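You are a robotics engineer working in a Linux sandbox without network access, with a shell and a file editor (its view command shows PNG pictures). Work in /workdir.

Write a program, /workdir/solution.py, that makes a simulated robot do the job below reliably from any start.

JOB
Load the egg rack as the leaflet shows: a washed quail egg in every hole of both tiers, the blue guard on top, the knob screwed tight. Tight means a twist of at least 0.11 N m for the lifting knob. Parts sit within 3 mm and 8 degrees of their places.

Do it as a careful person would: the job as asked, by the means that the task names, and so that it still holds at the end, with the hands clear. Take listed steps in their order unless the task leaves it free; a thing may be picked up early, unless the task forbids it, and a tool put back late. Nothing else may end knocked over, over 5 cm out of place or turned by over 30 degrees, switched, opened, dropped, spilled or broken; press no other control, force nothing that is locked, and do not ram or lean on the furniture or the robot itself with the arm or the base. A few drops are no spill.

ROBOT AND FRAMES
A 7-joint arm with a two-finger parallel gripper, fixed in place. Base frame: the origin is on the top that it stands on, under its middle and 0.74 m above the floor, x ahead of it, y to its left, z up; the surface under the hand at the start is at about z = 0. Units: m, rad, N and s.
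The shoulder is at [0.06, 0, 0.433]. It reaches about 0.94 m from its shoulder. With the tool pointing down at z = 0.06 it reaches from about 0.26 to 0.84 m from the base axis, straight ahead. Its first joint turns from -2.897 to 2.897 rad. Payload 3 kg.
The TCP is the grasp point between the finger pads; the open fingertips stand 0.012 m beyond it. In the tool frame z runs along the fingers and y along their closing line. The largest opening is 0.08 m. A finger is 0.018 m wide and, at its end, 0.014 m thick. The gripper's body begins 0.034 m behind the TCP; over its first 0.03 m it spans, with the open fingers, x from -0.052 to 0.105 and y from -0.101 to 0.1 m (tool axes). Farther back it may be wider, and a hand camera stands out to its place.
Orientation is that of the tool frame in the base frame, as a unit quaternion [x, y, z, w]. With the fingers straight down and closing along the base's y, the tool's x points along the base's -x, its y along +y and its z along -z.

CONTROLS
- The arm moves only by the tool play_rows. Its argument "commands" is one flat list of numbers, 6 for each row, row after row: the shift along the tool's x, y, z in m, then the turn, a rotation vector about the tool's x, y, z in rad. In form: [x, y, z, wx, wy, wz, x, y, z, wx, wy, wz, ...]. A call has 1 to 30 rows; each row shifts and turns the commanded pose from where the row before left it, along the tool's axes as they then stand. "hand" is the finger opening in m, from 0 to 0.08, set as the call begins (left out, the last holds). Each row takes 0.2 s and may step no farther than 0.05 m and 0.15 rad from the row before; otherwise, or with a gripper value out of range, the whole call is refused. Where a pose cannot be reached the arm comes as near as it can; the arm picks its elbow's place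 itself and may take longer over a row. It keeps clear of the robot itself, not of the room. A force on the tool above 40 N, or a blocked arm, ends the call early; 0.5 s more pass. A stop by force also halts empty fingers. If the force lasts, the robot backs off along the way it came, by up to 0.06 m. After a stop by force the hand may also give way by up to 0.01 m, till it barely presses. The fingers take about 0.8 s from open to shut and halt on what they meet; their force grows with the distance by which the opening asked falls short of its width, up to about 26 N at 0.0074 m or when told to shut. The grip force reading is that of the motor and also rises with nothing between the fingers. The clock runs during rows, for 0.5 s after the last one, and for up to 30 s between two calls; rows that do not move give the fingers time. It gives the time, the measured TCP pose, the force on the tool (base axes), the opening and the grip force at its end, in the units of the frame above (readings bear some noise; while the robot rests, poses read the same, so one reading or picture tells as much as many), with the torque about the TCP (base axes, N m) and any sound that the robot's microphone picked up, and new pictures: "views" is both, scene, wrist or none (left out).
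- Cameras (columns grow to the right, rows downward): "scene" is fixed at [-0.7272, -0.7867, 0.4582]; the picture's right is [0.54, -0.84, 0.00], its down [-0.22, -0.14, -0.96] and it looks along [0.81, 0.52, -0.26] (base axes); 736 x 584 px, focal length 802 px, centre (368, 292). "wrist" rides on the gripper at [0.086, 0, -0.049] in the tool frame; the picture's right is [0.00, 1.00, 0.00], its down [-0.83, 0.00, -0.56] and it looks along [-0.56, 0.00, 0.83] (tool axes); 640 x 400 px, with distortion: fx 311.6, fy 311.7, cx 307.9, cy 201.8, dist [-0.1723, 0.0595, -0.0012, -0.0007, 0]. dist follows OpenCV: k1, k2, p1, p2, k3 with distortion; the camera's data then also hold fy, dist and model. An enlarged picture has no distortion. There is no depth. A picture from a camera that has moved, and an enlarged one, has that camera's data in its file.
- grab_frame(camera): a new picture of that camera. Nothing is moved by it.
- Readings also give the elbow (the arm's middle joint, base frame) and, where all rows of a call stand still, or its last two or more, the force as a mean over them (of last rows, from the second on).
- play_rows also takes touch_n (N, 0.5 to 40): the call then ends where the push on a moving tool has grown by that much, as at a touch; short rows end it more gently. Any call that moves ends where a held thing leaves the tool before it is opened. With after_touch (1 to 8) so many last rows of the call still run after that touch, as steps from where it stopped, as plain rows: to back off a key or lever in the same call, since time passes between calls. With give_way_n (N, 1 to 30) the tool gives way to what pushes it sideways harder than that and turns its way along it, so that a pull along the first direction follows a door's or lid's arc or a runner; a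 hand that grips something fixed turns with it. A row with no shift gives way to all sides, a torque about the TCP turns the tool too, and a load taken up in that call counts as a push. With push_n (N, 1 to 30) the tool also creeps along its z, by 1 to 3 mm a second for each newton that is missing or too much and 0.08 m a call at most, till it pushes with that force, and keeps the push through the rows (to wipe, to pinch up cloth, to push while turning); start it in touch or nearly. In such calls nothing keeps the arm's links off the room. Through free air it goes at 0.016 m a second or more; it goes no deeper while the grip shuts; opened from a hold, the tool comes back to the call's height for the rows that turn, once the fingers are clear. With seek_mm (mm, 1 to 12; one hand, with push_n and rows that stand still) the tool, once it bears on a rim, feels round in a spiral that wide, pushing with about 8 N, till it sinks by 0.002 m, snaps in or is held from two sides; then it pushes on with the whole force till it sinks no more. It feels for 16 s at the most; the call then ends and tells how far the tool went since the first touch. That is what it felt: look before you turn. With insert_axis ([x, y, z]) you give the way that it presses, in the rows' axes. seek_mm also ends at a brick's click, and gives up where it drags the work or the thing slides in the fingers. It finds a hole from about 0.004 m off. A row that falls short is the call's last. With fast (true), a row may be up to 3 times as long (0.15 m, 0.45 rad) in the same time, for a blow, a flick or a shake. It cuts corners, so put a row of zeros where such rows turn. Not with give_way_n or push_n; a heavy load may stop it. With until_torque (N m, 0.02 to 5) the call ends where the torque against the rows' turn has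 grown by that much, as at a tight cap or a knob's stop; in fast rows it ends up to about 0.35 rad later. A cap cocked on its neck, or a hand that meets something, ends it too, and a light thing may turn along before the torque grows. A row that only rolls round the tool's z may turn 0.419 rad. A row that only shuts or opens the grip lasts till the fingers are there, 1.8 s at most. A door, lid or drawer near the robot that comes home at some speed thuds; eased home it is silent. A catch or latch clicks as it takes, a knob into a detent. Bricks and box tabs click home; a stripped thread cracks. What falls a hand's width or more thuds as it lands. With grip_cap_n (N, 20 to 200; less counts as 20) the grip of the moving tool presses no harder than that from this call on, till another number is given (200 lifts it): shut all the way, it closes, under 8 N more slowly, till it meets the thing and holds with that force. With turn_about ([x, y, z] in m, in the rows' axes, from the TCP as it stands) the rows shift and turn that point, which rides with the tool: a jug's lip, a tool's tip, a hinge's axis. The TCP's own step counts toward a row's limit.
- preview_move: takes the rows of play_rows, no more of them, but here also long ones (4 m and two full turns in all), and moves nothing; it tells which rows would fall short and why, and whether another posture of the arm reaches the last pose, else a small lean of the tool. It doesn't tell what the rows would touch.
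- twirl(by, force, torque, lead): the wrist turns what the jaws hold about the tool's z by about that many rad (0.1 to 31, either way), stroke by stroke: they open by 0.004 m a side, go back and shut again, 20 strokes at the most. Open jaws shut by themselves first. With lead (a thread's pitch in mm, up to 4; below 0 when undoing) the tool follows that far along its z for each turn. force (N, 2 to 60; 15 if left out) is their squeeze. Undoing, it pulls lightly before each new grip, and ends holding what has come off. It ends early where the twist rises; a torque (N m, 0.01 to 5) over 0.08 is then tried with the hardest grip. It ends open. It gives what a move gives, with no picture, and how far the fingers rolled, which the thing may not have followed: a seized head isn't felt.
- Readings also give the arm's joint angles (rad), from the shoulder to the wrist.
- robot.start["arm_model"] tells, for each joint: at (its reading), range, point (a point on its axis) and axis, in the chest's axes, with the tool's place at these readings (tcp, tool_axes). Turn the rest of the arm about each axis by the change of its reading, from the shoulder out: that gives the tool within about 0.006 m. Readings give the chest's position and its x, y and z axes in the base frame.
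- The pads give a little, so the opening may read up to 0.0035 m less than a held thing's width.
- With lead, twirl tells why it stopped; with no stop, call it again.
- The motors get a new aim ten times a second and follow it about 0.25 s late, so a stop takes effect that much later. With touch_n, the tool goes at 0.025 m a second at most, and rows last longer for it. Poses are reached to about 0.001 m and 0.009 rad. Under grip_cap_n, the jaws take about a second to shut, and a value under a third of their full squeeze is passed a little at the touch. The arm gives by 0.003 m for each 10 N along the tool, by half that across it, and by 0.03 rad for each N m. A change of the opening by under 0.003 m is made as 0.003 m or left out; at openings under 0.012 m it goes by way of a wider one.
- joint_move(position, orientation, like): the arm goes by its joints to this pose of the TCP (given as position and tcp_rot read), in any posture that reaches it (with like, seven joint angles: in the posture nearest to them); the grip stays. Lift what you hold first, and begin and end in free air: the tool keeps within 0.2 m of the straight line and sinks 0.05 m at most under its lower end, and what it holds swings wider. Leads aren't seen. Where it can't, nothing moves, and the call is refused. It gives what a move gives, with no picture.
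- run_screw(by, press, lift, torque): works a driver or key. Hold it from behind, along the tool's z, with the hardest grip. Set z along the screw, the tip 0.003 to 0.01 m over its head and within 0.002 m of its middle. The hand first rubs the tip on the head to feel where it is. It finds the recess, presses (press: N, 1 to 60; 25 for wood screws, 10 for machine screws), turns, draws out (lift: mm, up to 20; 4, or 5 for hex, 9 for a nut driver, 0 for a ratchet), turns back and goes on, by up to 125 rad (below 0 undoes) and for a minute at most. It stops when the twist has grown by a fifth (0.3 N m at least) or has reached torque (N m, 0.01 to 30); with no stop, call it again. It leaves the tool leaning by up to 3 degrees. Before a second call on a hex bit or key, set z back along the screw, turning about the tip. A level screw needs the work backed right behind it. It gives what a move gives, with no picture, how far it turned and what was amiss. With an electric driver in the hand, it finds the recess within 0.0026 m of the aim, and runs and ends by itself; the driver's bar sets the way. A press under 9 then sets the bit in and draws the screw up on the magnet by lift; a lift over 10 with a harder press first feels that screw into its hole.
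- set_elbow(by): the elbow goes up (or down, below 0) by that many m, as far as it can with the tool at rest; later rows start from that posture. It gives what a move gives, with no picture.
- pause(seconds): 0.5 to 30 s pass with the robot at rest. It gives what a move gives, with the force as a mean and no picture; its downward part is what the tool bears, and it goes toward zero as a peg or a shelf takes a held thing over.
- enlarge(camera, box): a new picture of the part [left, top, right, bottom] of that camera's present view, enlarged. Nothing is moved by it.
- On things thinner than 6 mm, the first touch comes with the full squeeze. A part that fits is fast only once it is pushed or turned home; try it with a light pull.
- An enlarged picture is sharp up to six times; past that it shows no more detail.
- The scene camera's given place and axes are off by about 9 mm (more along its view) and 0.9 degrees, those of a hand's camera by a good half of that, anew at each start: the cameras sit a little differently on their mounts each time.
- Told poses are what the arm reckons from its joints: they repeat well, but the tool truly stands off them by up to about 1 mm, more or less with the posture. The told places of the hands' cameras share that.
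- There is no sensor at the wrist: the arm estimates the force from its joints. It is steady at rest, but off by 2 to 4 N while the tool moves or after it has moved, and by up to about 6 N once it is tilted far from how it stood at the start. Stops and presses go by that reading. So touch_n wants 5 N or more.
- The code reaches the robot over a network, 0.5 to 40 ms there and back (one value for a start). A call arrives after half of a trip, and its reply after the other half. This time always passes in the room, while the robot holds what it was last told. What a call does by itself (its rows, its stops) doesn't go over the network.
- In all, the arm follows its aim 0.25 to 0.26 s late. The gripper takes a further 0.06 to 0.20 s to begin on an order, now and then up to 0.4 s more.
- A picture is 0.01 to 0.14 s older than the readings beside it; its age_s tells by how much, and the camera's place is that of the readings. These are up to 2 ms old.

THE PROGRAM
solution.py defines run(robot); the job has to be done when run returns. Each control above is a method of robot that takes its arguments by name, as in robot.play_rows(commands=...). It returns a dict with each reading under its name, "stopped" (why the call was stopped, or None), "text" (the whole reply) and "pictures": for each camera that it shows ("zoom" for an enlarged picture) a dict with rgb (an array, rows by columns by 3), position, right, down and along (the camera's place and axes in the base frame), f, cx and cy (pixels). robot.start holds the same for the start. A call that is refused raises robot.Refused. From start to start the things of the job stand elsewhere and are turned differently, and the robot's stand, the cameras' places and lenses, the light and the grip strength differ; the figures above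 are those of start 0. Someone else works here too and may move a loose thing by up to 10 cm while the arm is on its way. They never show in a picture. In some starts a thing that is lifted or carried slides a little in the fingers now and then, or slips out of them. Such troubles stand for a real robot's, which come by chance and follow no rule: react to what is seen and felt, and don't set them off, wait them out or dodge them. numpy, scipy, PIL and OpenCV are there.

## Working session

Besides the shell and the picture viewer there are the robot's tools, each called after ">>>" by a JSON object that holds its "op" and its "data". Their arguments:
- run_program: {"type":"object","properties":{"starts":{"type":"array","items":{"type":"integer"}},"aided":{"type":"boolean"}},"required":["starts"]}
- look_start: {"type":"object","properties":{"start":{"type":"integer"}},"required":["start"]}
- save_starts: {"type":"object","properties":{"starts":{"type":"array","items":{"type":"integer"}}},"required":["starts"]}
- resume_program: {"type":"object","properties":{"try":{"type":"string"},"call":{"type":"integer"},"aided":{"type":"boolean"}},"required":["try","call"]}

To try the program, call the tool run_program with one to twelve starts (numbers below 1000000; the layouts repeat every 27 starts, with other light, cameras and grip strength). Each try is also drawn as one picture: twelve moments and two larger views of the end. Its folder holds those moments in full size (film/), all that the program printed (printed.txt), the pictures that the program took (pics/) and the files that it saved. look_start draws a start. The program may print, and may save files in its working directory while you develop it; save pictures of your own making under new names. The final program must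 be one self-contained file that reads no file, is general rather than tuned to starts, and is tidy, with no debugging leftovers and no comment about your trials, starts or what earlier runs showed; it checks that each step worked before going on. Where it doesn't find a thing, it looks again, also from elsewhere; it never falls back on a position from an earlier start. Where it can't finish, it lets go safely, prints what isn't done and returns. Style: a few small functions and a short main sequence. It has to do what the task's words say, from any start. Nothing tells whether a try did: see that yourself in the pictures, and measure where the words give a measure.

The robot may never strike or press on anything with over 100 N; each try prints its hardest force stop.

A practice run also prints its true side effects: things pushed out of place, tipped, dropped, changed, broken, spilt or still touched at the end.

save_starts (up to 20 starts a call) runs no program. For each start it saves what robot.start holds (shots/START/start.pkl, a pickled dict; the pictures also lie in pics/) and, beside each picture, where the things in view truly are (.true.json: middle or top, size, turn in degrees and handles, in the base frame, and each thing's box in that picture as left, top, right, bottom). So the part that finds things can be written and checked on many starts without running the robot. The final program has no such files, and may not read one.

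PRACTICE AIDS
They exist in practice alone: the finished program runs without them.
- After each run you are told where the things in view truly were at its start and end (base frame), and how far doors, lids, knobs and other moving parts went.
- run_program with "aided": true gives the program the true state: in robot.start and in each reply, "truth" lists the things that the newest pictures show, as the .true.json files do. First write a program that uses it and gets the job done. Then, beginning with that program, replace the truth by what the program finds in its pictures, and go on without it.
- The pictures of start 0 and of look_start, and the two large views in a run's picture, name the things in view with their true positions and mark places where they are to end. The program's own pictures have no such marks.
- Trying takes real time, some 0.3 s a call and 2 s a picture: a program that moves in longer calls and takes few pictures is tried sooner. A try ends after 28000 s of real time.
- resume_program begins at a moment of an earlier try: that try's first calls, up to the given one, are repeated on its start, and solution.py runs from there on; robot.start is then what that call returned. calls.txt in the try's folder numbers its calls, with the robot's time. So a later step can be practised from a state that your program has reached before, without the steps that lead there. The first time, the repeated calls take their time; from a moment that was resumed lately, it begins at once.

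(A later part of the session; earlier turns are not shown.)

>>> {"op": "run_program", "data": {"starts": [57,10,12,5,2], "aided": true}}

```text
start 57: the program ran to its end; ended at 734 s after 434 calls; force stops 0; side effects: none; picture: runs/025_start57/film.png
truly, at the start (base frame, m): egg rack foot middle [0.463, 0.278, 0.067], turned -88.0 degrees; egg tier middle [0.641, 0.237, 0.027], turned 2.0 degrees; washed quail egg middle [0.165, 0.215, 0.03], turned 0.0 degrees; washed quail egg middle [0.217, 0.215, 0.03], turned 90.0 degrees; washed quail egg middle [0.268, 0.216, 0.03], turned -180.0 degrees; washed quail egg middle [0.321, 0.216, 0.03], turned -90.0 degrees; washed quail egg middle [0.165, 0.267, 0.03], turned 0.0 degrees; washed quail egg middle [0.216, 0.267, 0.03], turned 90.0 degrees; egg tier middle [0.801, 0.243, 0.027], turned 2.0 degrees; washed quail egg middle [0.268, 0.268, 0.03], turned 180.0 degrees; washed quail egg middle [0.32, 0.268, 0.03], turned -90.0 degrees; washed quail egg middle [0.164, 0.319, 0.03], turned 0.0 degrees; washed quail egg middle [0.216, 0.319, 0.03], turned 90.0 degrees; washed quail egg middle [0.268, 0.32, 0.03], turned 180.0 degrees; washed quail egg middle [0.32, 0.32, 0.03], turned -90.0 degrees; orange spacer middle [0.733, 0.377, 0.018], turned 102.0 degrees
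truly, at the end (base frame, m): egg rack foot middle [0.463, 0.279, 0.067], turned -87.0 degrees; egg tier middle [0.463, 0.279, 0.041], turned 92.0 degrees; washed quail egg middle [0.165, 0.215, 0.03], turned 0.0 degrees; washed quail egg middle [0.217, 0.215, 0.03], turned 90.0 degrees; washed quail egg middle [0.268, 0.216, 0.03], turned -180.0 degrees; washed quail egg middle [0.321, 0.216, 0.03], turned -90.0 degrees; washed quail egg middle [0.165, 0.267, 0.03], turned 0.0 degrees; washed quail egg middle [0.216, 0.267, 0.03], turned 90.0 degrees; egg tier middle [0.463, 0.278, 0.089], turned 92.0 degrees; washed quail egg middle [0.268, 0.268, 0.03], turned 180.0 degrees; washed quail egg middle [0.32, 0.268, 0.03], turned -90.0 degrees; washed quail egg middle [0.164, 0.319, 0.03], turned 0.0 degrees; washed quail egg middle [0.216, 0.319, 0.03], turned 90.0 degrees; washed quail egg middle [0.268, 0.32, 0.03], turned 180.0 degrees; washed quail egg middle [0.32, 0.32, 0.03], turned -90.0 degrees; blue egg guard middle [0.462, 0.279, 0.114], turned 32.0 degrees
spacer regained at attempt 0
spacer regained at attempt 0
knob regained at attempt 2
knob regained at attempt 3
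knob regained at attempt 0
mounted 5 real 465 s, cpu 90 s

start 10: the program ran to its end; ended at 825 s after 469 calls; force stops 0; side effects: none; picture: runs/025_start10/film.png
truly, at the start (base frame, m): egg rack foot middle [0.385, 0.13, 0.067], turned 22.0 degrees; egg tier middle [0.228, -0.074, 0.027], turned -94.0 degrees; washed quail egg middle [0.214, 0.428, 0.03], turned -90.0 degrees; washed quail egg middle [0.214, 0.376, 0.03], turned 0.0 degrees; washed quail egg middle [0.214, 0.324, 0.03], turned 90.0 degrees; washed quail egg middle [0.214, 0.272, 0.03], turned 180.0 degrees; washed quail egg middle [0.266, 0.428, 0.03], turned -90.0 degrees; washed quail egg middle [0.266, 0.376, 0.03], turned 0.0 degrees; egg tier middle [0.217, -0.234, 0.027], turned -94.0 degrees; washed quail egg middle [0.266, 0.324, 0.03], turned 90.0 degrees; washed quail egg middle [0.266, 0.272, 0.03], turned 180.0 degrees; washed quail egg middle [0.318, 0.428, 0.03], turned -90.0 degrees; washed quail egg middle [0.318, 0.376, 0.03], turned 0.0 degrees; washed quail egg middle [0.318, 0.324, 0.03], turned 90.0 degrees; washed quail egg middle [0.318, 0.272, 0.03], turned 180.0 degrees; orange spacer middle [0.404, -0.219, 0.018], turned 19.0 degrees
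truly, at the end (base frame, m): egg rack foot middle [0.385, 0.129, 0.067], turned 24.0 degrees; egg tier middle [0.385, 0.129, 0.089], turned 24.0 degrees; washed quail egg middle [0.214, 0.428, 0.03], turned -90.0 degrees; washed quail egg middle [0.214, 0.376, 0.03], turned 0.0 degrees; washed quail egg middle [0.214, 0.324, 0.03], turned 90.0 degrees; washed quail egg middle [0.214, 0.272, 0.03], turned 180.0 degrees; washed quail egg middle [0.266, 0.428, 0.03], turned -90.0 degrees; washed quail egg middle [0.266, 0.376, 0.03], turned 0.0 degrees; egg tier middle [0.385, 0.129, 0.041], turned 23.0 degrees; washed quail egg middle [0.266, 0.324, 0.03], turned 90.0 degrees; washed quail egg middle [0.266, 0.272, 0.03], turned 180.0 degrees; washed quail egg middle [0.318, 0.428, 0.03], turned -90.0 degrees; washed quail egg middle [0.318, 0.376, 0.03], turned 0.0 degrees; washed quail egg middle [0.318, 0.324, 0.03], turned 90.0 degrees; washed quail egg middle [0.318, 0.272, 0.03], turned 180.0 degrees; blue egg guard middle [0.385, 0.13, 0.114], turned -37.0 degrees
spacer regained at attempt 0
spacer regained at attempt 0
knob regained at attempt 2
knob regained at attempt 2
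knob regained at attempt 1
mounted 5 real 505 s, cpu 98 s

start 12: the program ran to its end; ended at 892 s after 542 calls; force stops 0; side effects: none; picture: runs/025_start12/film.png
truly, at the start (base frame, m): egg rack foot middle [0.275, 0.331, 0.067], turned -91.0 degrees; egg tier middle [0.238, 0.121, 0.027], turned -85.0 degrees; washed quail egg middle [0.214, 0.628, 0.03], turned -90.0 degrees; washed quail egg middle [0.214, 0.576, 0.03], turned 0.0 degrees; washed quail egg middle [0.214, 0.524, 0.03], turned 90.0 degrees; washed quail egg middle [0.214, 0.472, 0.03], turned 180.0 degrees; washed quail egg middle [0.266, 0.628, 0.03], turned -90.0 degrees; washed quail egg middle [0.266, 0.576, 0.03], turned 0.0 degrees; egg tier middle [0.252, -0.038, 0.027], turned -85.0 degrees; washed quail egg middle [0.266, 0.524, 0.03], turned 90.0 degrees; washed quail egg middle [0.266, 0.472, 0.03], turned 180.0 degrees; washed quail egg middle [0.318, 0.628, 0.03], turned -90.0 degrees; washed quail egg middle [0.318, 0.576, 0.03], turned 0.0 degrees; washed quail egg middle [0.318, 0.524, 0.03], turned 90.0 degrees; washed quail egg middle [0.318, 0.472, 0.03], turned 180.0 degrees; orange spacer middle [0.35, -0.071, 0.018], turned 101.0 degrees
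truly, at the end (base frame, m): egg rack foot middle [0.276, 0.33, 0.067], turned -92.0 degrees; egg tier middle [0.276, 0.33, 0.089], turned -31.0 degrees; washed quail egg middle [0.214, 0.628, 0.03], turned -90.0 degrees; washed quail egg middle [0.214, 0.576, 0.03], turned 0.0 degrees; washed quail egg middle [0.214, 0.524, 0.03], turned 90.0 degrees; washed quail egg middle [0.214, 0.472, 0.03], turned 180.0 degrees; washed quail egg middle [0.266, 0.628, 0.03], turned -90.0 degrees; washed quail egg middle [0.266, 0.576, 0.03], turned 0.0 degrees; egg tier middle [0.276, 0.33, 0.041], turned -32.0 degrees; washed quail egg middle [0.266, 0.524, 0.03], turned 90.0 degrees; washed quail egg middle [0.266, 0.472, 0.03], turned 180.0 degrees; washed quail egg middle [0.318, 0.628, 0.03], turned -90.0 degrees; washed quail egg middle [0.318, 0.576, 0.03], turned 0.0 degrees; washed quail egg middle [0.318, 0.524, 0.03], turned 90.0 degrees; washed quail egg middle [0.318, 0.472, 0.03], turned 180.0 degrees; blue egg guard middle [0.276, 0.33, 0.114], turned -31.0 degrees
spacer regained at attempt 0
spacer regained at attempt 0
knob regained at attempt 3
knob regained at attempt 3
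knob regained at attempt 3
mounted 5 real 527 s, cpu 108 s

start 5: the program ran to its end; ended at 799 s after 463 calls; force stops 0; side effects: none; picture: runs/025_start5/film.png
truly, at the start (base frame, m): egg rack foot middle [0.338, -0.142, 0.067], turned -146.0 degrees; egg tier middle [0.141, -0.216, 0.027], turned -141.0 degrees; washed quail egg middle [0.454, 0.151, 0.03], turned -135.0 degrees; washed quail egg middle [0.417, 0.114, 0.03], turned -45.0 degrees; washed quail egg middle [0.381, 0.078, 0.03], turned 45.0 degrees; washed quail egg middle [0.344, 0.041, 0.03], turned 135.0 degrees; washed quail egg middle [0.491, 0.114, 0.03], turned -135.0 degrees; washed quail egg middle [0.454, 0.078, 0.03], turned -45.0 degrees; egg tier middle [0.017, -0.317, 0.027], turned -141.0 degrees; washed quail egg middle [0.417, 0.041, 0.03], turned 45.0 degrees; washed quail egg middle [0.38, 0.004, 0.03], turned 135.0 degrees; washed quail egg middle [0.527, 0.078, 0.03], turned -135.0 degrees; washed quail egg middle [0.491, 0.041, 0.03], turned -45.0 degrees; washed quail egg middle [0.454, 0.004, 0.03], turned 45.0 degrees; washed quail egg middle [0.417, -0.033, 0.03], turned 135.0 degrees; orange spacer middle [0.126, -0.406, 0.018], turned -138.0 degrees
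truly, at the end (base frame, m): egg rack foot middle [0.338, -0.142, 0.067], turned -146.0 degrees; egg tier middle [0.339, -0.142, 0.089], turned -87.0 degrees; washed quail egg middle [0.454, 0.151, 0.03], turned -135.0 degrees; washed quail egg middle [0.417, 0.114, 0.03], turned -45.0 degrees; washed quail egg middle [0.381, 0.078, 0.03], turned 45.0 degrees; washed quail egg middle [0.344, 0.041, 0.03], turned 135.0 degrees; washed quail egg middle [0.491, 0.114, 0.03], turned -135.0 degrees; washed quail egg middle [0.454, 0.078, 0.03], turned -45.0 degrees; egg tier middle [0.338, -0.142, 0.041], turned -147.0 degrees; washed quail egg middle [0.417, 0.041, 0.03], turned 45.0 degrees; washed quail egg middle [0.38, 0.004, 0.03], turned 135.0 degrees; washed quail egg middle [0.527, 0.078, 0.03], turned -135.0 degrees; washed quail egg middle [0.491, 0.041, 0.03], turned -45.0 degrees; washed quail egg middle [0.454, 0.004, 0.03], turned 45.0 degrees; washed quail egg middle [0.417, -0.033, 0.03], turned 135.0 degrees; blue egg guard middle [0.338, -0.142, 0.114], turned -87.0 degrees
spacer regained at attempt 0
spacer regained at attempt 0
knob regained at attempt 2
knob regained at attempt 3
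knob regained at attempt 1
mounted 5 real 490 s, cpu 92 s

start 2: the program ran to its end; ended at 909 s after 536 calls; force stops 0; side effects: none; picture: runs/025_start2/film.png
truly, at the start (base frame, m): egg rack foot middle [0.329, 0.126, 0.067], turned 177.0 degrees; egg tier middle [0.245, -0.043, 0.027], turned -90.0 degrees; washed quail egg middle [0.214, 0.428, 0.03], turned -90.0 degrees; washed quail egg middle [0.214, 0.376, 0.03], turned 0.0 degrees; washed quail egg middle [0.214, 0.324, 0.03], turned 90.0 degrees; washed quail egg middle [0.214, 0.272, 0.03], turned 180.0 degrees; washed quail egg middle [0.266, 0.428, 0.03], turned -90.0 degrees; washed quail egg middle [0.266, 0.376, 0.03], turned 0.0 degrees; egg tier middle [0.245, -0.203, 0.027], turned -90.0 degrees; washed quail egg middle [0.266, 0.324, 0.03], turned 90.0 degrees; washed quail egg middle [0.266, 0.272, 0.03], turned 180.0 degrees; washed quail egg middle [0.318, 0.428, 0.03], turned -90.0 degrees; washed quail egg middle [0.318, 0.376, 0.03], turned 0.0 degrees; washed quail egg middle [0.318, 0.324, 0.03], turned 90.0 degrees; washed quail egg middle [0.318, 0.272, 0.03], turned 180.0 degrees; orange spacer middle [0.412, -0.16, 0.018], turned -165.0 degrees
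truly, at the end (base frame, m): egg rack foot middle [0.357, 0.128, 0.067], turned 158.0 degrees; egg tier middle [0.358, 0.129, 0.089], turned -22.0 degrees; washed quail egg middle [0.214, 0.428, 0.03], turned -90.0 degrees; washed quail egg middle [0.214, 0.376, 0.03], turned 0.0 degrees; washed quail egg middle [0.214, 0.324, 0.03], turned 90.0 degrees; washed quail egg middle [0.214, 0.272, 0.03], turned 180.0 degrees; washed quail egg middle [0.266, 0.428, 0.03], turned -90.0 degrees; washed quail egg middle [0.266, 0.376, 0.03], turned 0.0 degrees; egg tier middle [0.357, 0.129, 0.041], turned -22.0 degrees; washed quail egg middle [0.266, 0.324, 0.03], turned 90.0 degrees; washed quail egg middle [0.266, 0.272, 0.03], turned 180.0 degrees; washed quail egg middle [0.318, 0.428, 0.03], turned -90.0 degrees; washed quail egg middle [0.318, 0.376, 0.03], turned 0.0 degrees; washed quail egg middle [0.318, 0.324, 0.03], turned 90.0 degrees; washed quail egg middle [0.318, 0.272, 0.03], turned 180.0 degrees; blue egg guard middle [0.357, 0.129, 0.114], turned -82.0 degrees
spacer regained at attempt 0
spacer regained at attempt 0
knob regained at attempt 2
knob regained at attempt 3
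knob regained at attempt 2
mounted 5 real 527 s, cpu 102 s
```

```bash
cd /workdir && tail -22 runs/025_start2/log.txt | cut -c1-170; grep -c "" runs/025_start2/log.txt; grep -E "TROUBLE" runs/025_*/log.txt | sed 's/.*TROUBLE//' | sort | uniq -c; grep -h "rescue" runs/025_*/log.txt | cut -c1-90 | head -40; grep -E "room|post " runs/025_start2/log.txt | cut -c1-120
```

```text
513   gripped 32.90 [-2.10 -0.60 -1.60]
514 place 0.63 [0.38 -0.02 0.02 2.94 0.02 0.22 -1.37]
516 POSTURE [0.38 -0.02 0.02 2.94 0.02 0.22 -1.37] [-0.12 -0.02 0.53 2.94 0.06 0.22 -1.40]
518   search rack 0.76 (364.0 127.0 0.0 y-3.2 t0.0)
518 sight rack (363.9 127.2 0.0 y-3.2 t0.0) match 0.86 moved 0.19 pic 90
520   fits 0.79 0.79
520 held knob shift [0.02 -0.13 0.23] turn [-0.00 0.23 -0.00] match 0.79 width 32.90 pic 91
520 place 0.55 [0.38 -0.01 0.02 2.94 0.04 0.22 -1.91]
521 POSTURE [0.38 -0.01 0.02 2.94 0.04 0.22 -1.91] [-0.09 -0.01 0.50 2.94 0.05 0.22 -1.91]
523   search rack 0.73 (363.9 127.2 0.0 y-3.2 t0.0)
523 sight rack (363.6 127.0 0.0 y-3.1 t0.0) match 0.84 moved 0.36 pic 92
525   fits 0.80 0.80
525 held knob shift [0.03 -0.04 0.01] turn [-0.00 0.04 -0.00] match 0.80 width 32.90 pic 93
528 NOTE play_rows ["stopped in row 5: touch [364.40 126.50 154.70]
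528   lowered knob [0.81 -0.35 0.45] [-2.70 0.50 -0.10]
529 NOTE twirl ['fingers rolled: 20.246', 'strokes: 7'] [359.80 126.80 151.80]
529   twirl (359.8 126.8 151.8 y49.6 t0.8) 20.25 None
530 NOTE twirl ['fingers rolled: 15.708', 'strokes: 6'] [358.10 129.80 148.30]
530   twirl (358.1 129.8 148.3 y48.5 t1.4) 35.95 None
531 NOTE twirl ['fingers rolled: 1.484', 'strokes: 3', 'stopped: the twist at the wrist rose to the torque asked for'] [357.20 129.00 148.00]
531   twirl (357.2 129.0 148.0 y116.9 t1.3) 37.44 the twist at the wrist rose to the torque asked for
536 placed knob [0.02 -0.67 0.00] 0.82 pic 94
429
      1  the arm was stopped: stopped in row 5: the held thing left the tool; the commanded pose is now the measured one
      1  the arm was stopped: the held thing left the tool; the commanded pose is now the measured one
      4  the fingers missed the knob
      1  the knob is not where it was
     26  the knob lies another way than was thought
256 rescue knob 1.24 (387.8 -245.2 20.8 y-0.0 t20.0) -115.00 [-0.75 0.51 0.16 2.35 -0.47 0
281 rescue knob 0.50 (348.4 -252.9 30.5 y120.3 t20.0) -5.50 [-2.19 0.97 1.07 2.73 -2.23 0.
337 rescue knob 1.17 (319.6 -181.2 20.8 y-80.0 t20.0) -115.00 [-1.31 0.43 0.48 2.68 -0.02 
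361 rescue knob 0.87 (349.6 -213.1 30.5 y115.6 t20.0) -5.50 [-2.30 1.27 1.11 2.82 -2.30 1.
419 rescue knob 0.51 (308.6 -196.3 30.5 y44.1 t20.0) -5.50 [0.54 0.55 -0.72 2.80 0.52 0.16
261 rescue knob 0.51 (386.3 123.3 28.3 y129.8 t15.0) 0.00 [1.22 0.48 -0.60 2.84 -0.00 -0.1
288 rescue knob 0.73 (378.7 133.3 30.5 y70.1 t20.0) -5.50 [1.79 0.88 -0.99 2.53 0.99 0.72 
367 rescue knob 0.09 (363.7 119.3 28.2 y-179.0 t20.0) 0.00 [0.04 0.40 0.24 2.60 -0.01 0.49
398 rescue knob 1.03 (362.5 112.5 30.5 y-89.0 t20.0) -5.50 [-0.73 0.53 0.62 2.90 -0.32 -0.
450 rescue knob 1.34 (336.6 65.2 20.8 y-0.0 t20.0) -115.00 [0.15 0.35 0.05 2.72 0.12 0.43 
493 rescue knob 1.30 (367.1 101.4 30.5 y-125.0 t20.0) -5.50 [-1.01 0.68 0.73 2.66 -2.52 0.
283 rescue knob 0.13 (383.1 -168.3 28.0 y146.4 t30.0) 0.00 [-0.51 0.54 0.01 2.28 0.05 0.84
308 rescue knob 0.49 (377.3 -182.2 29.8 y10.3 t20.0) -25.00 [-0.56 0.43 0.10 2.50 -0.48 0.
368 rescue knob 0.14 (363.6 -183.8 28.0 y127.2 t30.0) 0.00 [-0.66 0.52 0.03 2.34 0.18 0.80
400 rescue knob 0.60 (357.8 -186.2 30.5 y-142.9 t20.0) -5.50 [-1.62 0.55 0.63 2.83 -0.32 -
458 rescue knob 1.13 (369.8 -112.3 20.8 y-100.0 t20.0) -115.00 [-1.38 0.50 0.68 2.77 -0.08
485 rescue knob 0.29 (358.9 -201.1 30.5 y-129.6 t20.0) -5.50 [-1.66 0.55 0.70 2.75 -0.16 0
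229 rescue knob 0.14 (121.5 -374.5 29.9 y163.3 t15.0) 0.00 [-0.71 0.46 -0.51 2.61 0.06 0.2
254 rescue knob 0.41 (117.1 -393.9 29.8 y30.2 t20.0) -25.00 [-0.45 0.57 -0.68 2.72 -0.01 -
322 rescue knob 0.13 (82.2 -382.7 28.0 y60.4 t30.0) 0.00 [-1.64 0.55 0.01 2.27 0.30 0.82 0
354 rescue knob 0.43 (78.6 -378.8 30.5 y150.5 t20.0) -5.50 [-2.54 0.60 0.82 2.79 0.45 -0.1
414 rescue knob 0.53 (46.6 -372.3 30.5 y136.5 t20.0) -5.50 [-2.52 0.57 0.61 2.86 -0.07 -0.
242 rescue knob 0.10 (660.9 206.3 28.3 y-156.1 t10.0) 0.00 [0.31 0.72 0.02 2.01 0.03 0.23 
267 rescue knob 0.64 (639.3 240.2 30.5 y-45.8 t20.0) -5.50 [-0.05 0.90 0.38 1.67 -0.00 0.8
323 rescue knob 0.13 (647.8 241.2 28.2 y126.5 t20.0) 0.00 [0.28 0.85 0.01 1.67 0.45 0.80 0
354 rescue knob 0.90 (653.6 246.5 30.5 y36.0 t20.0) -5.50 [0.42 1.04 -0.00 1.26 -0.07 1.19
 71 post (329.7 125.5 0.0 y-2.9 t0.0) 0.70 pic 15,16,17
 71 room (329.7 125.5 0.0 y-2.9 t0.0) [35.00 0.00 0.00] 0.31 [-0.19 0.40 0.15 2.64 0.92 0.80 0.18]
 95 post (364.0 126.6 0.0 y-2.9 t0.0) 0.71 pic 20,21,22
```

```bash
cd /workdir && grep -B5 "fingers missed" runs/025_*/log.txt | grep -v "search\|ways" | cut -c6-170; grep -B4 -A6 "left the tool" runs/025_*/log.txt | grep -v "search\|ways\|stock egg" | cut -c6-150
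```

```text
025_start12/log.txt-372 sight knob (362.1 133.5 20.4 y-88.5 t70.5) match 0.87 moved 0.33 pic 70
025_start12/log.txt-375   at grasp [-0.30 -0.07 -0.38] [-0.50 0.30 0.30]
025_start12/log.txt-376   gripped 34.00 [-0.10 0.60 0.30]
025_start12/log.txt:378 TROUBLE the fingers missed the knob

025_start2/log.txt-373 sight knob (374.4 -174.0 20.4 y-142.7 t70.5) match 0.89 moved 0.49 pic 69
025_start2/log.txt-376   at grasp [-0.18 0.73 -0.66] [-0.90 0.00 0.00]
025_start2/log.txt-377   gripped 34.60 [-0.90 -0.10 0.00]
025_start2/log.txt:379 TROUBLE the fingers missed the knob

025_start5/log.txt-327 sight knob (94.9 -388.4 20.4 y150.4 t70.5) match 0.89 moved 0.32 pic 60
025_start5/log.txt-330   at grasp [0.17 0.19 0.14] [-0.50 -0.70 2.70]
025_start5/log.txt-331   gripped 33.50 [-0.50 -0.70 2.60]
025_start5/log.txt:333 TROUBLE the fingers missed the knob

025_start57/log.txt-328 sight knob (636.2 233.7 20.4 y36.0 t70.5) match 0.89 moved 0.44 pic 61
025_start57/log.txt-331   at grasp [0.46 0.11 0.32] [0.60 0.80 1.60]
025_start57/log.txt-332   gripped 34.30 [0.50 0.80 1.70]
025_start57/log.txt:334 TROUBLE the fingers missed the knob
025_start12/log.txt-153 sight tier (237.2 121.0 10.0 y35.3 t0.0) match 0.92 moved 0.84 pic 32
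025_start12/log.txt-156   at grasp [-0.45 -0.15 -0.95] [-2.70 1.40 -0.10]
025_start12/log.txt-157   gripped 20.20 [-2.30 0.90 3.00]
025_start12/log.txt-158 place 0.32 [0.84 0.42 0.03 2.20 0.25 1.29 0.20]
025_start12/log.txt:159 NOTE joint_move ['stopped: the held thing left the tool [245.60 124.70 172.20]
025_start12/log.txt:159 TROUBLE the arm was stopped: the held thing left the tool; the commanded pose is now the measured one

025_start12/log.txt-311 sight knob (359.1 90.8 10.0 y140.0 t0.0) match 0.84 moved 1.42 pic 57
025_start12/log.txt-314   at grasp [-0.86 0.47 -0.30] [-0.30 1.50 1.00]
025_start12/log.txt-315   gripped 32.80 [-0.30 1.70 1.30]
025_start12/log.txt:316 NOTE play_rows ['stopped in row 5: the held thing left the tool [359.20 90.30 87.70]
025_start12/log.txt:316 TROUBLE the arm was stopped: stopped in row 5: the held thing left the tool; the commanded pose is now the measured one
```

```bash
cd /workdir && cp -r src src_025 && ls && wc -l src/* && cat src/f_job.py
```

```text
build.sh
dev
pics
runs
shots
solution.py
src
src_011
src_014
src_018
src_021
src_022
src_025
start0
v
   84 src/a_head.py
  257 src/b_shapes.py
  272 src/c_vision.py
  252 src/d_arm.py
  275 src/e_cell.py
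  430 src/f_job.py
   45 src/z_debug.py
 1615 total
# ---------------------------------------------------------------- handling

KNOB_TORQUE = 0.19          # N m
THREAD_LENGTH = 0.0053      # the knob meets its thread this far above its seat
ATTEMPTS = 10


def grasp_on(shape, turn, lean, offset=0.0):
    """The tool's pose for gripping a part, in the part's frame."""
    tool = attitude(turn, lean)
    pads = polar(offset, turn, shape.tips + 0.009 * (np.cos(lean) + abs(np.sin(lean))))
    return shifted(tool, pads - apply(tool, PAD))


def raised_for(part, grasp):
    """How far the hand has to stay above its grasp of a leaning part, lest a fingertip touch what that rests on."""
    tips = np.array(list(product(*finger_boxes(part.shape.opening)[0].T)))
    lowest = apply(part.pose @ grasp, np.vstack([tips, tips * [1, -1, 1]]))[:, 2].min()
    return max(0.0, part.shape.underside(part.pose) + (0.0098 if part.shape is EGG else 0.0025) - lowest)


def endwise(grip):
    """Whether the fingers are on the two ends of a part that lies on its side."""
    return abs(grip[1, 2]) > 0.7


def overturn(shape, grip):
    """By how much the hand falls short of holding a toppled part upright, when it leans as far as it may."""
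    lean = np.pi if endwise(grip) else np.arctan2(grip[0, 2], -grip[2, 2])
    return np.clip(lean, -20 * DEG, 45 * DEG) - lean if shape.tilts else 0.0


def awkward(part):
    """Whether the part in the hand has to be taken anew before it can go on."""
    if part.shape is KNOB:
        return part.pose[2, 2] > -np.cos(7 * DEG) or abs(part.pose[0, 3]) > 0.003
    return abs(overturn(part.shape, part.pose)) > 10 * DEG


def backed(tool, distance):
    return tool @ frame((0, 0, -distance))


def picking_way(part, grasp):
    """In along the fingers, up, and out from under the arm's plate."""
    tool = shifted(part.pose @ grasp, raised_for(part, grasp) * UP)
    away = np.r_[part.pose[:2, 3] - np.clip(part.pose[:2, 3], *STAND), 0]
    gap = np.linalg.norm(away) + 1e-9
    out = away / gap * max(0, part.shape.radius + 0.03 - gap)
    return [backed(tool, 0.08), backed(tool, 0.02), tool,
            shifted(tool, 0.04 * UP), shifted(tool, 0.04 * UP + out), shifted(tool, 0.08 * UP + out)]


def rate_picking(bench, part, grasps):
    costs, postures = bench.planner(part.shape.opening, part).rate([picking_way(part, grasp) for grasp in grasps])
    return costs + [150 * raised_for(part, grasp) for grasp in grasps], postures


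def placing_way(shape, place, grip):
    """Down from over the post, and back along the fingers."""
    seat = place @ inv(grip)
    above = shifted(seat, ((0.135 if shape is EGG else STUD_TOP + 0.025) - place[2, 3]) * UP)
    if shape is not EGG and tilt_of(seat) < 20 * DEG:       # the palm stops short of the stud
        seat[2, 3] = max(seat[2, 3], STUD_TOP - 0.029)
    return [above, (above + seat) / 2, seat, backed(seat, 0.015), backed(seat, 0.045)] + [above] * (shape is EGG)


def places_for(bench, shape, slot):
    """The poses in which a part may go into a slot of the rack."""
    turns = bench.post_yaw + np.arange(6) * SIXTH if shape.period else YAWS
    return [frame(apply(bench.rack.pose, slot), turn * UP) for turn in turns]


def rate_placing(bench, shape, slot, grip, without=None):
    ways = [placing_way(shape, place, grip) for place in places_for(bench, shape, slot)]
    return bench.planner(shape.width + 0.006, without).rate(ways)


def choose_grasp(bench, parts, slot, leans):
    """The part, and the way to take it, that is clearest both where it lies and at the rack."""
    best, shape = (np.inf,), parts[0].shape
    turns = np.arange(12) * 30 * DEG if shape.period else YAWS[::2 if shape is EGG else 1]
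    for lean, offset in product(np.array(leans) * DEG, [0] if shape is EGG else [0, 0.004, -0.004]):
        dislike = (2 * abs(lean - leans[0] * DEG) + 150 * abs(offset)) * (10 if shape is KNOB else 1)
        if dislike > best[0]:
            continue
        grasps = [grasp_on(shape, turn, lean, offset) for turn in turns]
        placing = [rate_placing(bench, shape, slot, inv(grasp), parts[0])[0].min() + dislike + extra
                   for grasp, extra in zip(grasps[:2 if shape.period else 1], (0, 0.3))]
        for part in (part for part in parts if min(placing) < best[0]):
            costs, postures = rate_picking(bench, part, grasps)
            costs += np.resize(placing, len(turns))
            k = costs.argmin()
            if costs[k] < best[0]:
                best = (costs[k], part, grasps[k], postures[k])
                more = (min(placing), part.pose, 'yaw', turns[k] / DEG, 'lean', lean / DEG, postures[k], 'offset', offset * 1000) #DBG
    log('grasp', shape.name, *([best[0], *more] if len(best) > 1 else ['none'])) #DBG
    if len(best) == 1:
        raise Lost("there is no clear way to take the " + shape.name)
    return best[1:]


def choose_rescue(bench, part):
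    """The way to take a toppled part from which the hand can turn it most nearly upright; failing that, its ends."""
    heading, grasps = np.arctan2(-part.pose[0, 1], part.pose[1, 1]), []
    for turn, lean in product(YAWS[::9 if tilt_of(part.pose) > 1 else 2], range(-20, 40, 5)):
        grasp = inv(part.pose) @ attitude(heading + turn, lean * DEG)
        waist = part.shape.height / 2 if endwise(inv(grasp)) else part.shape.height - 0.008
        grasps.append(shifted(grasp, waist * UP - apply(grasp, PAD)))
    costs, postures = rate_picking(bench, part, grasps)
    k = np.argmin(costs + [10 * abs(overturn(part.shape, inv(grasp))) for grasp in grasps])
    log('rescue', part.shape.name, costs[k], part.pose @ grasps[k], overturn(part.shape, inv(grasps[k])) / DEG, postures[k]) #DBG
    if not np.isfinite(costs[k]):
        raise Lost("there is no clear way to take the toppled " + part.shape.name)
    return part, grasps[k], postures[k]


def pick(bench, parts, slot, leans):
    arm, shape, toppled = bench.arm, parts[0].shape, parts[0].pose[2, 2] < 0.5
    part, grasp, posture = choose_rescue(bench, parts[0]) if toppled else choose_grasp(bench, parts, slot, leans)
    bench.travel(posture)
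    axis = part.pose[:3, 2]
    if bench.sight(part) > 0.02:
        raise Lost("the " + shape.name + " is not where it was")
    if axis @ part.pose[:3, 2] < np.cos(7 * DEG):
        raise Trouble("the " + shape.name + " lies another way than was thought")
    way = picking_way(part, grasp)
    log('  raised', raised_for(part, grasp) * 1000) if raised_for(part, grasp) else 0 #DBG
    if not arm.reaches(way):
        raise Trouble("the " + shape.name + " is out of reach")
    bench.check(arm.move(backed(way[2], 0.055), backed(way[2], 0.03), step=0.015, hand=shape.opening))
    if arm.move(way[2], step=0.005, touch_n=10) or np.linalg.norm((arm.pose - way[2])[:3, 3]) > 0.004:
        arm.move(way[1], way[0], step=0.015)
        raise Lost("the fingers don't get round the " + shape.name)
    log('  at grasp', (arm.pose[:3, 3] - way[2][:3, 3]) * 1000, arm.force) #DBG
    grip = inv(arm.pose) @ part.pose
    grip[1, 3] -= apply(grip, shape.height / 2 * UP)[1]
    arm.grip(0.0, grip_cap_n=20 if shape is EGG else 200)
    log('  gripped', arm.opening * 1000, arm.force) #DBG
    if abs(arm.opening - (shape.height if endwise(grip) else shape.width) + 0.001) > 0.003:
        arm.grip(max(shape.opening, arm.opening + 0.006))
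        arm.move(way[1], way[0], step=0.015)
        raise Lost("the fingers missed the " + shape.name)
    if part in bench.loose:
        bench.loose.remove(part)
        bench.taken_from = np.r_[part.middle()[:2], shape.underside(part.pose)]
    bench.held = Thing(shape, grip, part.skin)
    bench.check(arm.move(*way[3:], step=0.015))


def bring(bench, slot):
    """Carry the held part over its slot, and measure it and the rack there. Gives its place."""
    arm, shape = bench.arm, bench.held.shape
    costs, postures = rate_placing(bench, shape, slot, bench.held.pose)
    k = costs.argmin()
    log('place', costs[k], postures[k]) #DBG
    if not np.isfinite(costs[k]):
        raise Trouble("there is no clear way to put the " + shape.name + " on")
    if shape is TIER:
        above = arm.forward(postures[k][None])[0][0]
        bench.face(apply(bench.rack.pose, 0.12 * UP), (0.17, 0.2, 0.24), [shifted(above, -above[:3, 3])])
    else:
        bench.travel(postures[k])
    if bench.sight(bench.rack) > 0.004:
        bench.measure_rack()
        if not bench.mounted and room_for_rack(bench).any():
            set_down(bench)
            make_room(bench)
        raise Trouble("the rack is not where it was")
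    if shape is TIER:
        bench.travel(postures[k])
    bench.measure_held()
    if awkward(bench.held):
        raise Trouble("the " + shape.name + " has slid in the fingers")
    return places_for(bench, shape, slot)[k]


def lower(bench, place):
    """Set the held part down in its place. Where it can be pressed home, it has to be felt to bear."""
    arm, shape = bench.arm, bench.held.shape
    above, _, seat, *_ = placing_way(shape, place, bench.held.pose)
    home = place @ inv(bench.held.pose)
    near = shifted(home, (0.008 if shape is EGG else STUD_TOP + 0.008 - place[2, 3]) * UP)
    bench.check(arm.move(above, step=0.01) or arm.move(near, step=0.015))
    press = 0.0005 if shape is EGG or seat[2, 3] > home[2, 3] + 0.001 else 0.0045
    seat = shifted(seat, THREAD_LENGTH * UP * (shape is KNOB))
    for _ in range(1 if shape is EGG else 2):
        arm.move(shifted(seat, -press * UP), step=0.004, touch_n=8)
        log('  lowered', shape.name, (arm.pose[:3, 3] - seat[:3, 3]) * 1000, arm.force) #DBG
        if shape is KNOB and arm.pose[2, 3] > seat[2, 3] + 0.003:
            arm.note(bench.robot.play_rows(commands=[0.0] * 30, push_n=8, seek_mm=2))
        if -0.003 < arm.pose[2, 3] - seat[2, 3] < (0.0015 if shape is EGG and bench.attempt < 2 else 0.003):
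            return
    bench.picture() #DBG
    arm.move(shifted(arm.pose, (above[2, 3] - arm.pose[2, 3]) * UP), step=0.008)
    raise Trouble("the " + shape.name + " does not come to rest in its place")


def screw(bench):
    """Turn the knob down its thread till it is tight."""
    arm, rolled = bench.arm, 0.0
    for _ in range(6):
        reply = arm.note(bench.robot.twirl(by=31, torque=KNOB_TORQUE, lead=1.0))
        rolled += reply["fingers rolled"]
        log('  twirl', arm.pose, rolled, reply['stopped']) #DBG
        if "torque asked for" in (reply["stopped"] or ""):
            break
        if "nothing" in (reply["stopped"] or ""):
            raise Lost("the knob has left the fingers")
    else:
        raise Trouble("the knob does not get tight")
    if rolled < 25:
        arm.note(bench.robot.twirl(by=-31, lead=-1.0))
        arm.move(shifted(arm.pose, 0.04 * UP), step=0.005)
        raise Trouble("the knob binds before it is down")
    bench.rack.pose[:2, 3] = arm.pose[:2, 3]        # the rack goes along with the knob a little


def let_go(bench, place):
    arm, part = bench.arm, bench.held
    way = placing_way(part.shape, place, inv(arm.pose) @ place)
    arm.grip(part.shape.opening)
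    bench.held = None
    bench.mount_part(Thing(part.shape, place, part.skin))
    bench.check(arm.move(way[3], step=0.005) or arm.move(*way[4:]))


def confirm(bench, part):
    """Check that a part sits in its place, and give its pose. One that doesn't is wanted again."""
    pose = bench.inspect(part)
    if pose is None:
        with suppress(Trouble):
            bench.measure_rack()
        pose = bench.inspect(part)
    if pose is None:
        bench.unmount(part)
        raise Lost("can't see the " + part.shape.name + " in its place")
    return pose


def take_out(bench, egg, pose, leans):
    """Lift an egg out of its hole again."""
    bench.unmount(egg)
    try:
        pick(bench, [Thing(EGG, pose, egg.skin)], egg.pose[:3, 3], leans)
    finally:
        if not bench.held:
            bench.mount_part(Thing(EGG, bench.rack.pose @ egg.pose, egg.skin))


def free_spots(bench, shape):
    """Spots of the tray with room for a part, the handiest first."""
    tray = bench.scenery[0]
    grid = apply(tray.pose, [(x, y, TRAY_TOP) for x, y in product(np.arange(-0.08, 0.09, 0.02), repeat=2)])
    room = ball_gaps(grid[:, None], shape.radius, np.vstack([thing.bulk() for thing in [tray, *bench.loose]]))
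    handy = np.minimum(room, 0.04) - 0.1 * abs(np.linalg.norm(grid[:, :2] - SHOULDER, axis=1) - 0.4)
    return [grid[k] for k in np.argsort(-handy) if room[k] > 0.005]


def set_down(bench):
    """Stand an egg back where it came from, and another held part on the tray, as nearly upright as may be."""
    arm, shape, grip = bench.arm, bench.held.shape, bench.held.pose
    spots = (free_spots(bench, shape)[:6] if shape is not EGG else []) or [bench.taken_from]
    tip = (attitude(0, 0) if endwise(grip) else inv(grip) @ frame(turn=(0, overturn(shape, grip), 0))) @ grip
    places = list(product(spots, YAWS[::2]))
    ways = [picking_way(Thing(shape, shape.resting(spot, frame(turn=yaw * UP) @ tip)), inv(grip))[::-1]
            for spot, yaw in places]
    costs, postures = bench.planner(shape.opening).rate(ways)
    k = costs.argmin()
    if not np.isfinite(costs[k]):
        raise Trouble("there is no clear way to set the " + shape.name + " down")
    bench.travel(postures[k])
    bench.check(arm.move(*ways[k][1:3], step=0.015))
    arm.move(shifted(ways[k][3], -0.001 * UP), step=0.004, touch_n=8)
    log('set down', ways[k][3] @ grip, (arm.pose - ways[k][3])[:3, 3] * 1000, arm.force) #DBG
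    arm.grip(shape.opening)
    bench.loose.append(Thing(shape, frame(places[k][0], places[k][1] * UP), bench.held.skin))
    bench.held = None
    bench.check(arm.move(*ways[k][4:], step=0.015))


def room_for_rack(bench):
    """A short shift that gives the rack room toward the arm and the leaflet, and keeps off the other things."""
    tray, board, leaflet, _ = bench.scenery
    others = [thing.bulk()[:, :3] for thing in [*bench.loose, leaflet]]
    others += [apply(thing.pose, thing.shape.outline(None)[:, 0]) for thing in (tray, board)]
    lengths = np.r_[0, 0.015:0.11:0.01][:, None]
    shifts = polar(lengths, YAWS)
    spots = bench.rack.pose[:3, 3] + shifts
    gaps = np.linalg.norm(spots[:, :, None, :2] - np.vstack(others)[:, :2], axis=3).min(2)
    reach = np.linalg.norm(spots[..., :2] - SHOULDER, axis=2)
    lack = np.maximum(0, 0.305 - reach) + np.maximum(0, apply(inv(leaflet.pose), spots)[..., 0] + 0.13)
    costs = 2 * lack + np.maximum(0, 0.325 - reach) + 0.2 * lengths + 1.2 * np.maximum(0, lengths - 0.035)
    costs[np.minimum.accumulate(gaps) < min(0.08, gaps[0, 0])] = np.inf
    return shifts.reshape(-1, 3)[costs.argmin()] * (lack[0, 0] > 0)


def make_room(bench):
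    """Move the rack a little, if it stands where the arm can't work over it."""
    bench.measure_rack()
    arm, rack, shift = bench.arm, bench.rack, room_for_rack(bench)
    if not shift.any():
        return
    goal = shifted(rack.pose, shift)
    grasps = [rack.pose @ grasp_on(rack.shape, turn * SIXTH, 45 * DEG) for turn in range(6)]
    ways = [[backed(grasp, 0.08), grasp, shifted(grasp, 0.005 * UP), shifted(grasp, 0.005 * UP + shift),
             shifted(grasp, shift), backed(shifted(grasp, shift), 0.05)] for grasp in grasps]
    costs, postures = bench.planner(0.035, without=rack).rate(ways)
    way = ways[costs.argmin()]
    log('room', rack.pose, shift * 1000, costs.min(), postures[costs.argmin()]) #DBG
    if not np.isfinite(costs.min()):
        raise Trouble("there is no clear way to take the rack")
    bench.travel(postures[costs.argmin()])
    if bench.sight(rack) > 0.003:
        raise Trouble("the rack is not where it was")
    stopped = arm.move(backed(way[1], 0.03), step=0.015, hand=0.035) or arm.move(way[1], step=0.005, touch_n=10)
    if not stopped:
        arm.grip(0.0, grip_cap_n=200)
        log('  gripped', arm.opening * 1000, arm.force) #DBG
        if abs(arm.opening - rack.shape.width) < 0.003 and not arm.move(*way[2:4], step=0.005):
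            arm.move(way[4], step=0.002)
            rack.pose = goal
        arm.grip(0.035)
    bench.check(arm.move(backed(arm.pose, 0.08), step=0.015))
    bench.measure_rack()
    if apart(rack.pose, goal) > 0.012:
        raise Trouble("the rack has not come along")


def fetch(bench, shape, slot, leans):
    """Have a part of this shape in the hand, in a grip that will do."""
    if bench.held and bench.attempt in (3, 6):
        set_down(bench)
    for _ in range(3):
        if not bench.held:
            if not bench.stocked:
                bench.take_stock()
            pick(bench, [part for part in bench.loose if part.shape is shape], slot, leans)
        if not awkward(bench.held):
            return
        set_down(bench)
    raise Trouble("can't get a good grip of the " + shape.name)


def put_on(bench, shape, slot, leans):
    """Bring a part to its slot of the rack. The hand leans by one of these angles (degrees), at best the first."""
    if not bench.in_slot(slot):
        fetch(bench, shape, slot, leans)
        place = bring(bench, slot)
        lower(bench, place)
        if shape is KNOB:
            screw(bench)
            place = frame(apply(bench.rack.pose, slot))
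        let_go(bench, place)
    return confirm(bench, bench.in_slot(slot))


def stand_egg(bench, slot, leans, limit):
    """Have an egg in a hole, askew by no more than the limit (degrees); later attempts allow a little more."""
    if bench.in_slot(slot):
        bench.look_down(apply(bench.rack.pose, slot[2] * UP))
    pose = put_on(bench, EGG, slot, leans)
    if tilt_of(pose) > (limit + 0.5 * bench.attempt) * DEG:
        take_out(bench, bench.in_slot(slot), pose, leans)
        raise Trouble("the egg stood askew")


def recover(bench, trouble):
    """Note what a trouble means: a part may have left the fingers, or not be where it was."""
    arm = bench.arm
    arm.rest()
    bench.picture() #DBG
    dropped = bench.held and abs(arm.opening - bench.held.shape.width + 0.001) > 0.006
    if dropped:
        bench.held = None
    if dropped or isinstance(trouble, Lost):
        bench.stocked = False
    if not bench.held and arm.opening < 0.03:
        arm.grip(0.035)


def persist(bench, step, *arguments):
    """Do a step, and try again where it doesn't work."""
    for bench.attempt in range(ATTEMPTS):
        try:
            return step(bench, *arguments)
        except (Trouble, bench.robot.Refused) as trouble:
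            log('TROUBLE', str(trouble)) #DBG
            recover(bench, trouble)
            reason = str(trouble)
    raise Trouble(reason)


def fill_tier(bench, level, leans):
    """Stand an egg in each hole, the nearest first. A second round rights any that has been shaken askew."""
    outward = np.arctan2(*(bench.rack.pose[:2, 3] - SHOULDER)[::-1])
    holes = round((outward - yaw_of(bench.rack.pose)) / SIXTH) + np.array([3, 4, 2, 5, 1, 0])
    for limit, slot in product((3.5, 4.5), polar(HOLE_CIRCLE, holes * SIXTH, level + EGG_IN_TIER)):
        persist(bench, stand_egg, slot, leans, limit)


def stand_back(bench):
    """Put down what the hand still holds, and take the hand out of the way."""
    if bench.held:
        set_down(bench)
    if bench.rack:
        bench.overview(bench.rack.pose[:3, 3])


def run(robot):
    bench = Bench(robot)
    try:
        persist(bench, Bench.get_bearings)
        persist(bench, Bench.take_stock)
        persist(bench, make_room)
        persist(bench, put_on, TIER, LOWER_SEAT * UP, (45, 0))
        fill_tier(bench, LOWER_SEAT, (10, 20, 30, 45))
        persist(bench, put_on, SPACER, SPACER_SEAT * UP, (45, 15, 0))
        persist(bench, put_on, TIER, UPPER_SEAT * UP, (45, 0))
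        fill_tier(bench, UPPER_SEAT, (0, 10, 20, 30, 45))
        persist(bench, put_on, GUARD, GUARD_SEAT * UP, (0,))
        persist(bench, put_on, KNOB, KNOB_SEAT * UP, (0, 40))
        print("The rack is loaded and its knob is tight.")
    except Trouble as trouble:
        missing = Counter(shape.name for shape in bench.wanted)
        print(f"Not finished: {trouble}. Still to go on:", ", ".join(f"{n} x {name}" for name, n in missing.items()))
    try:
        persist(bench, stand_back)
    except Trouble as trouble:
        print(f"The hand is not clear: {trouble}.")
```

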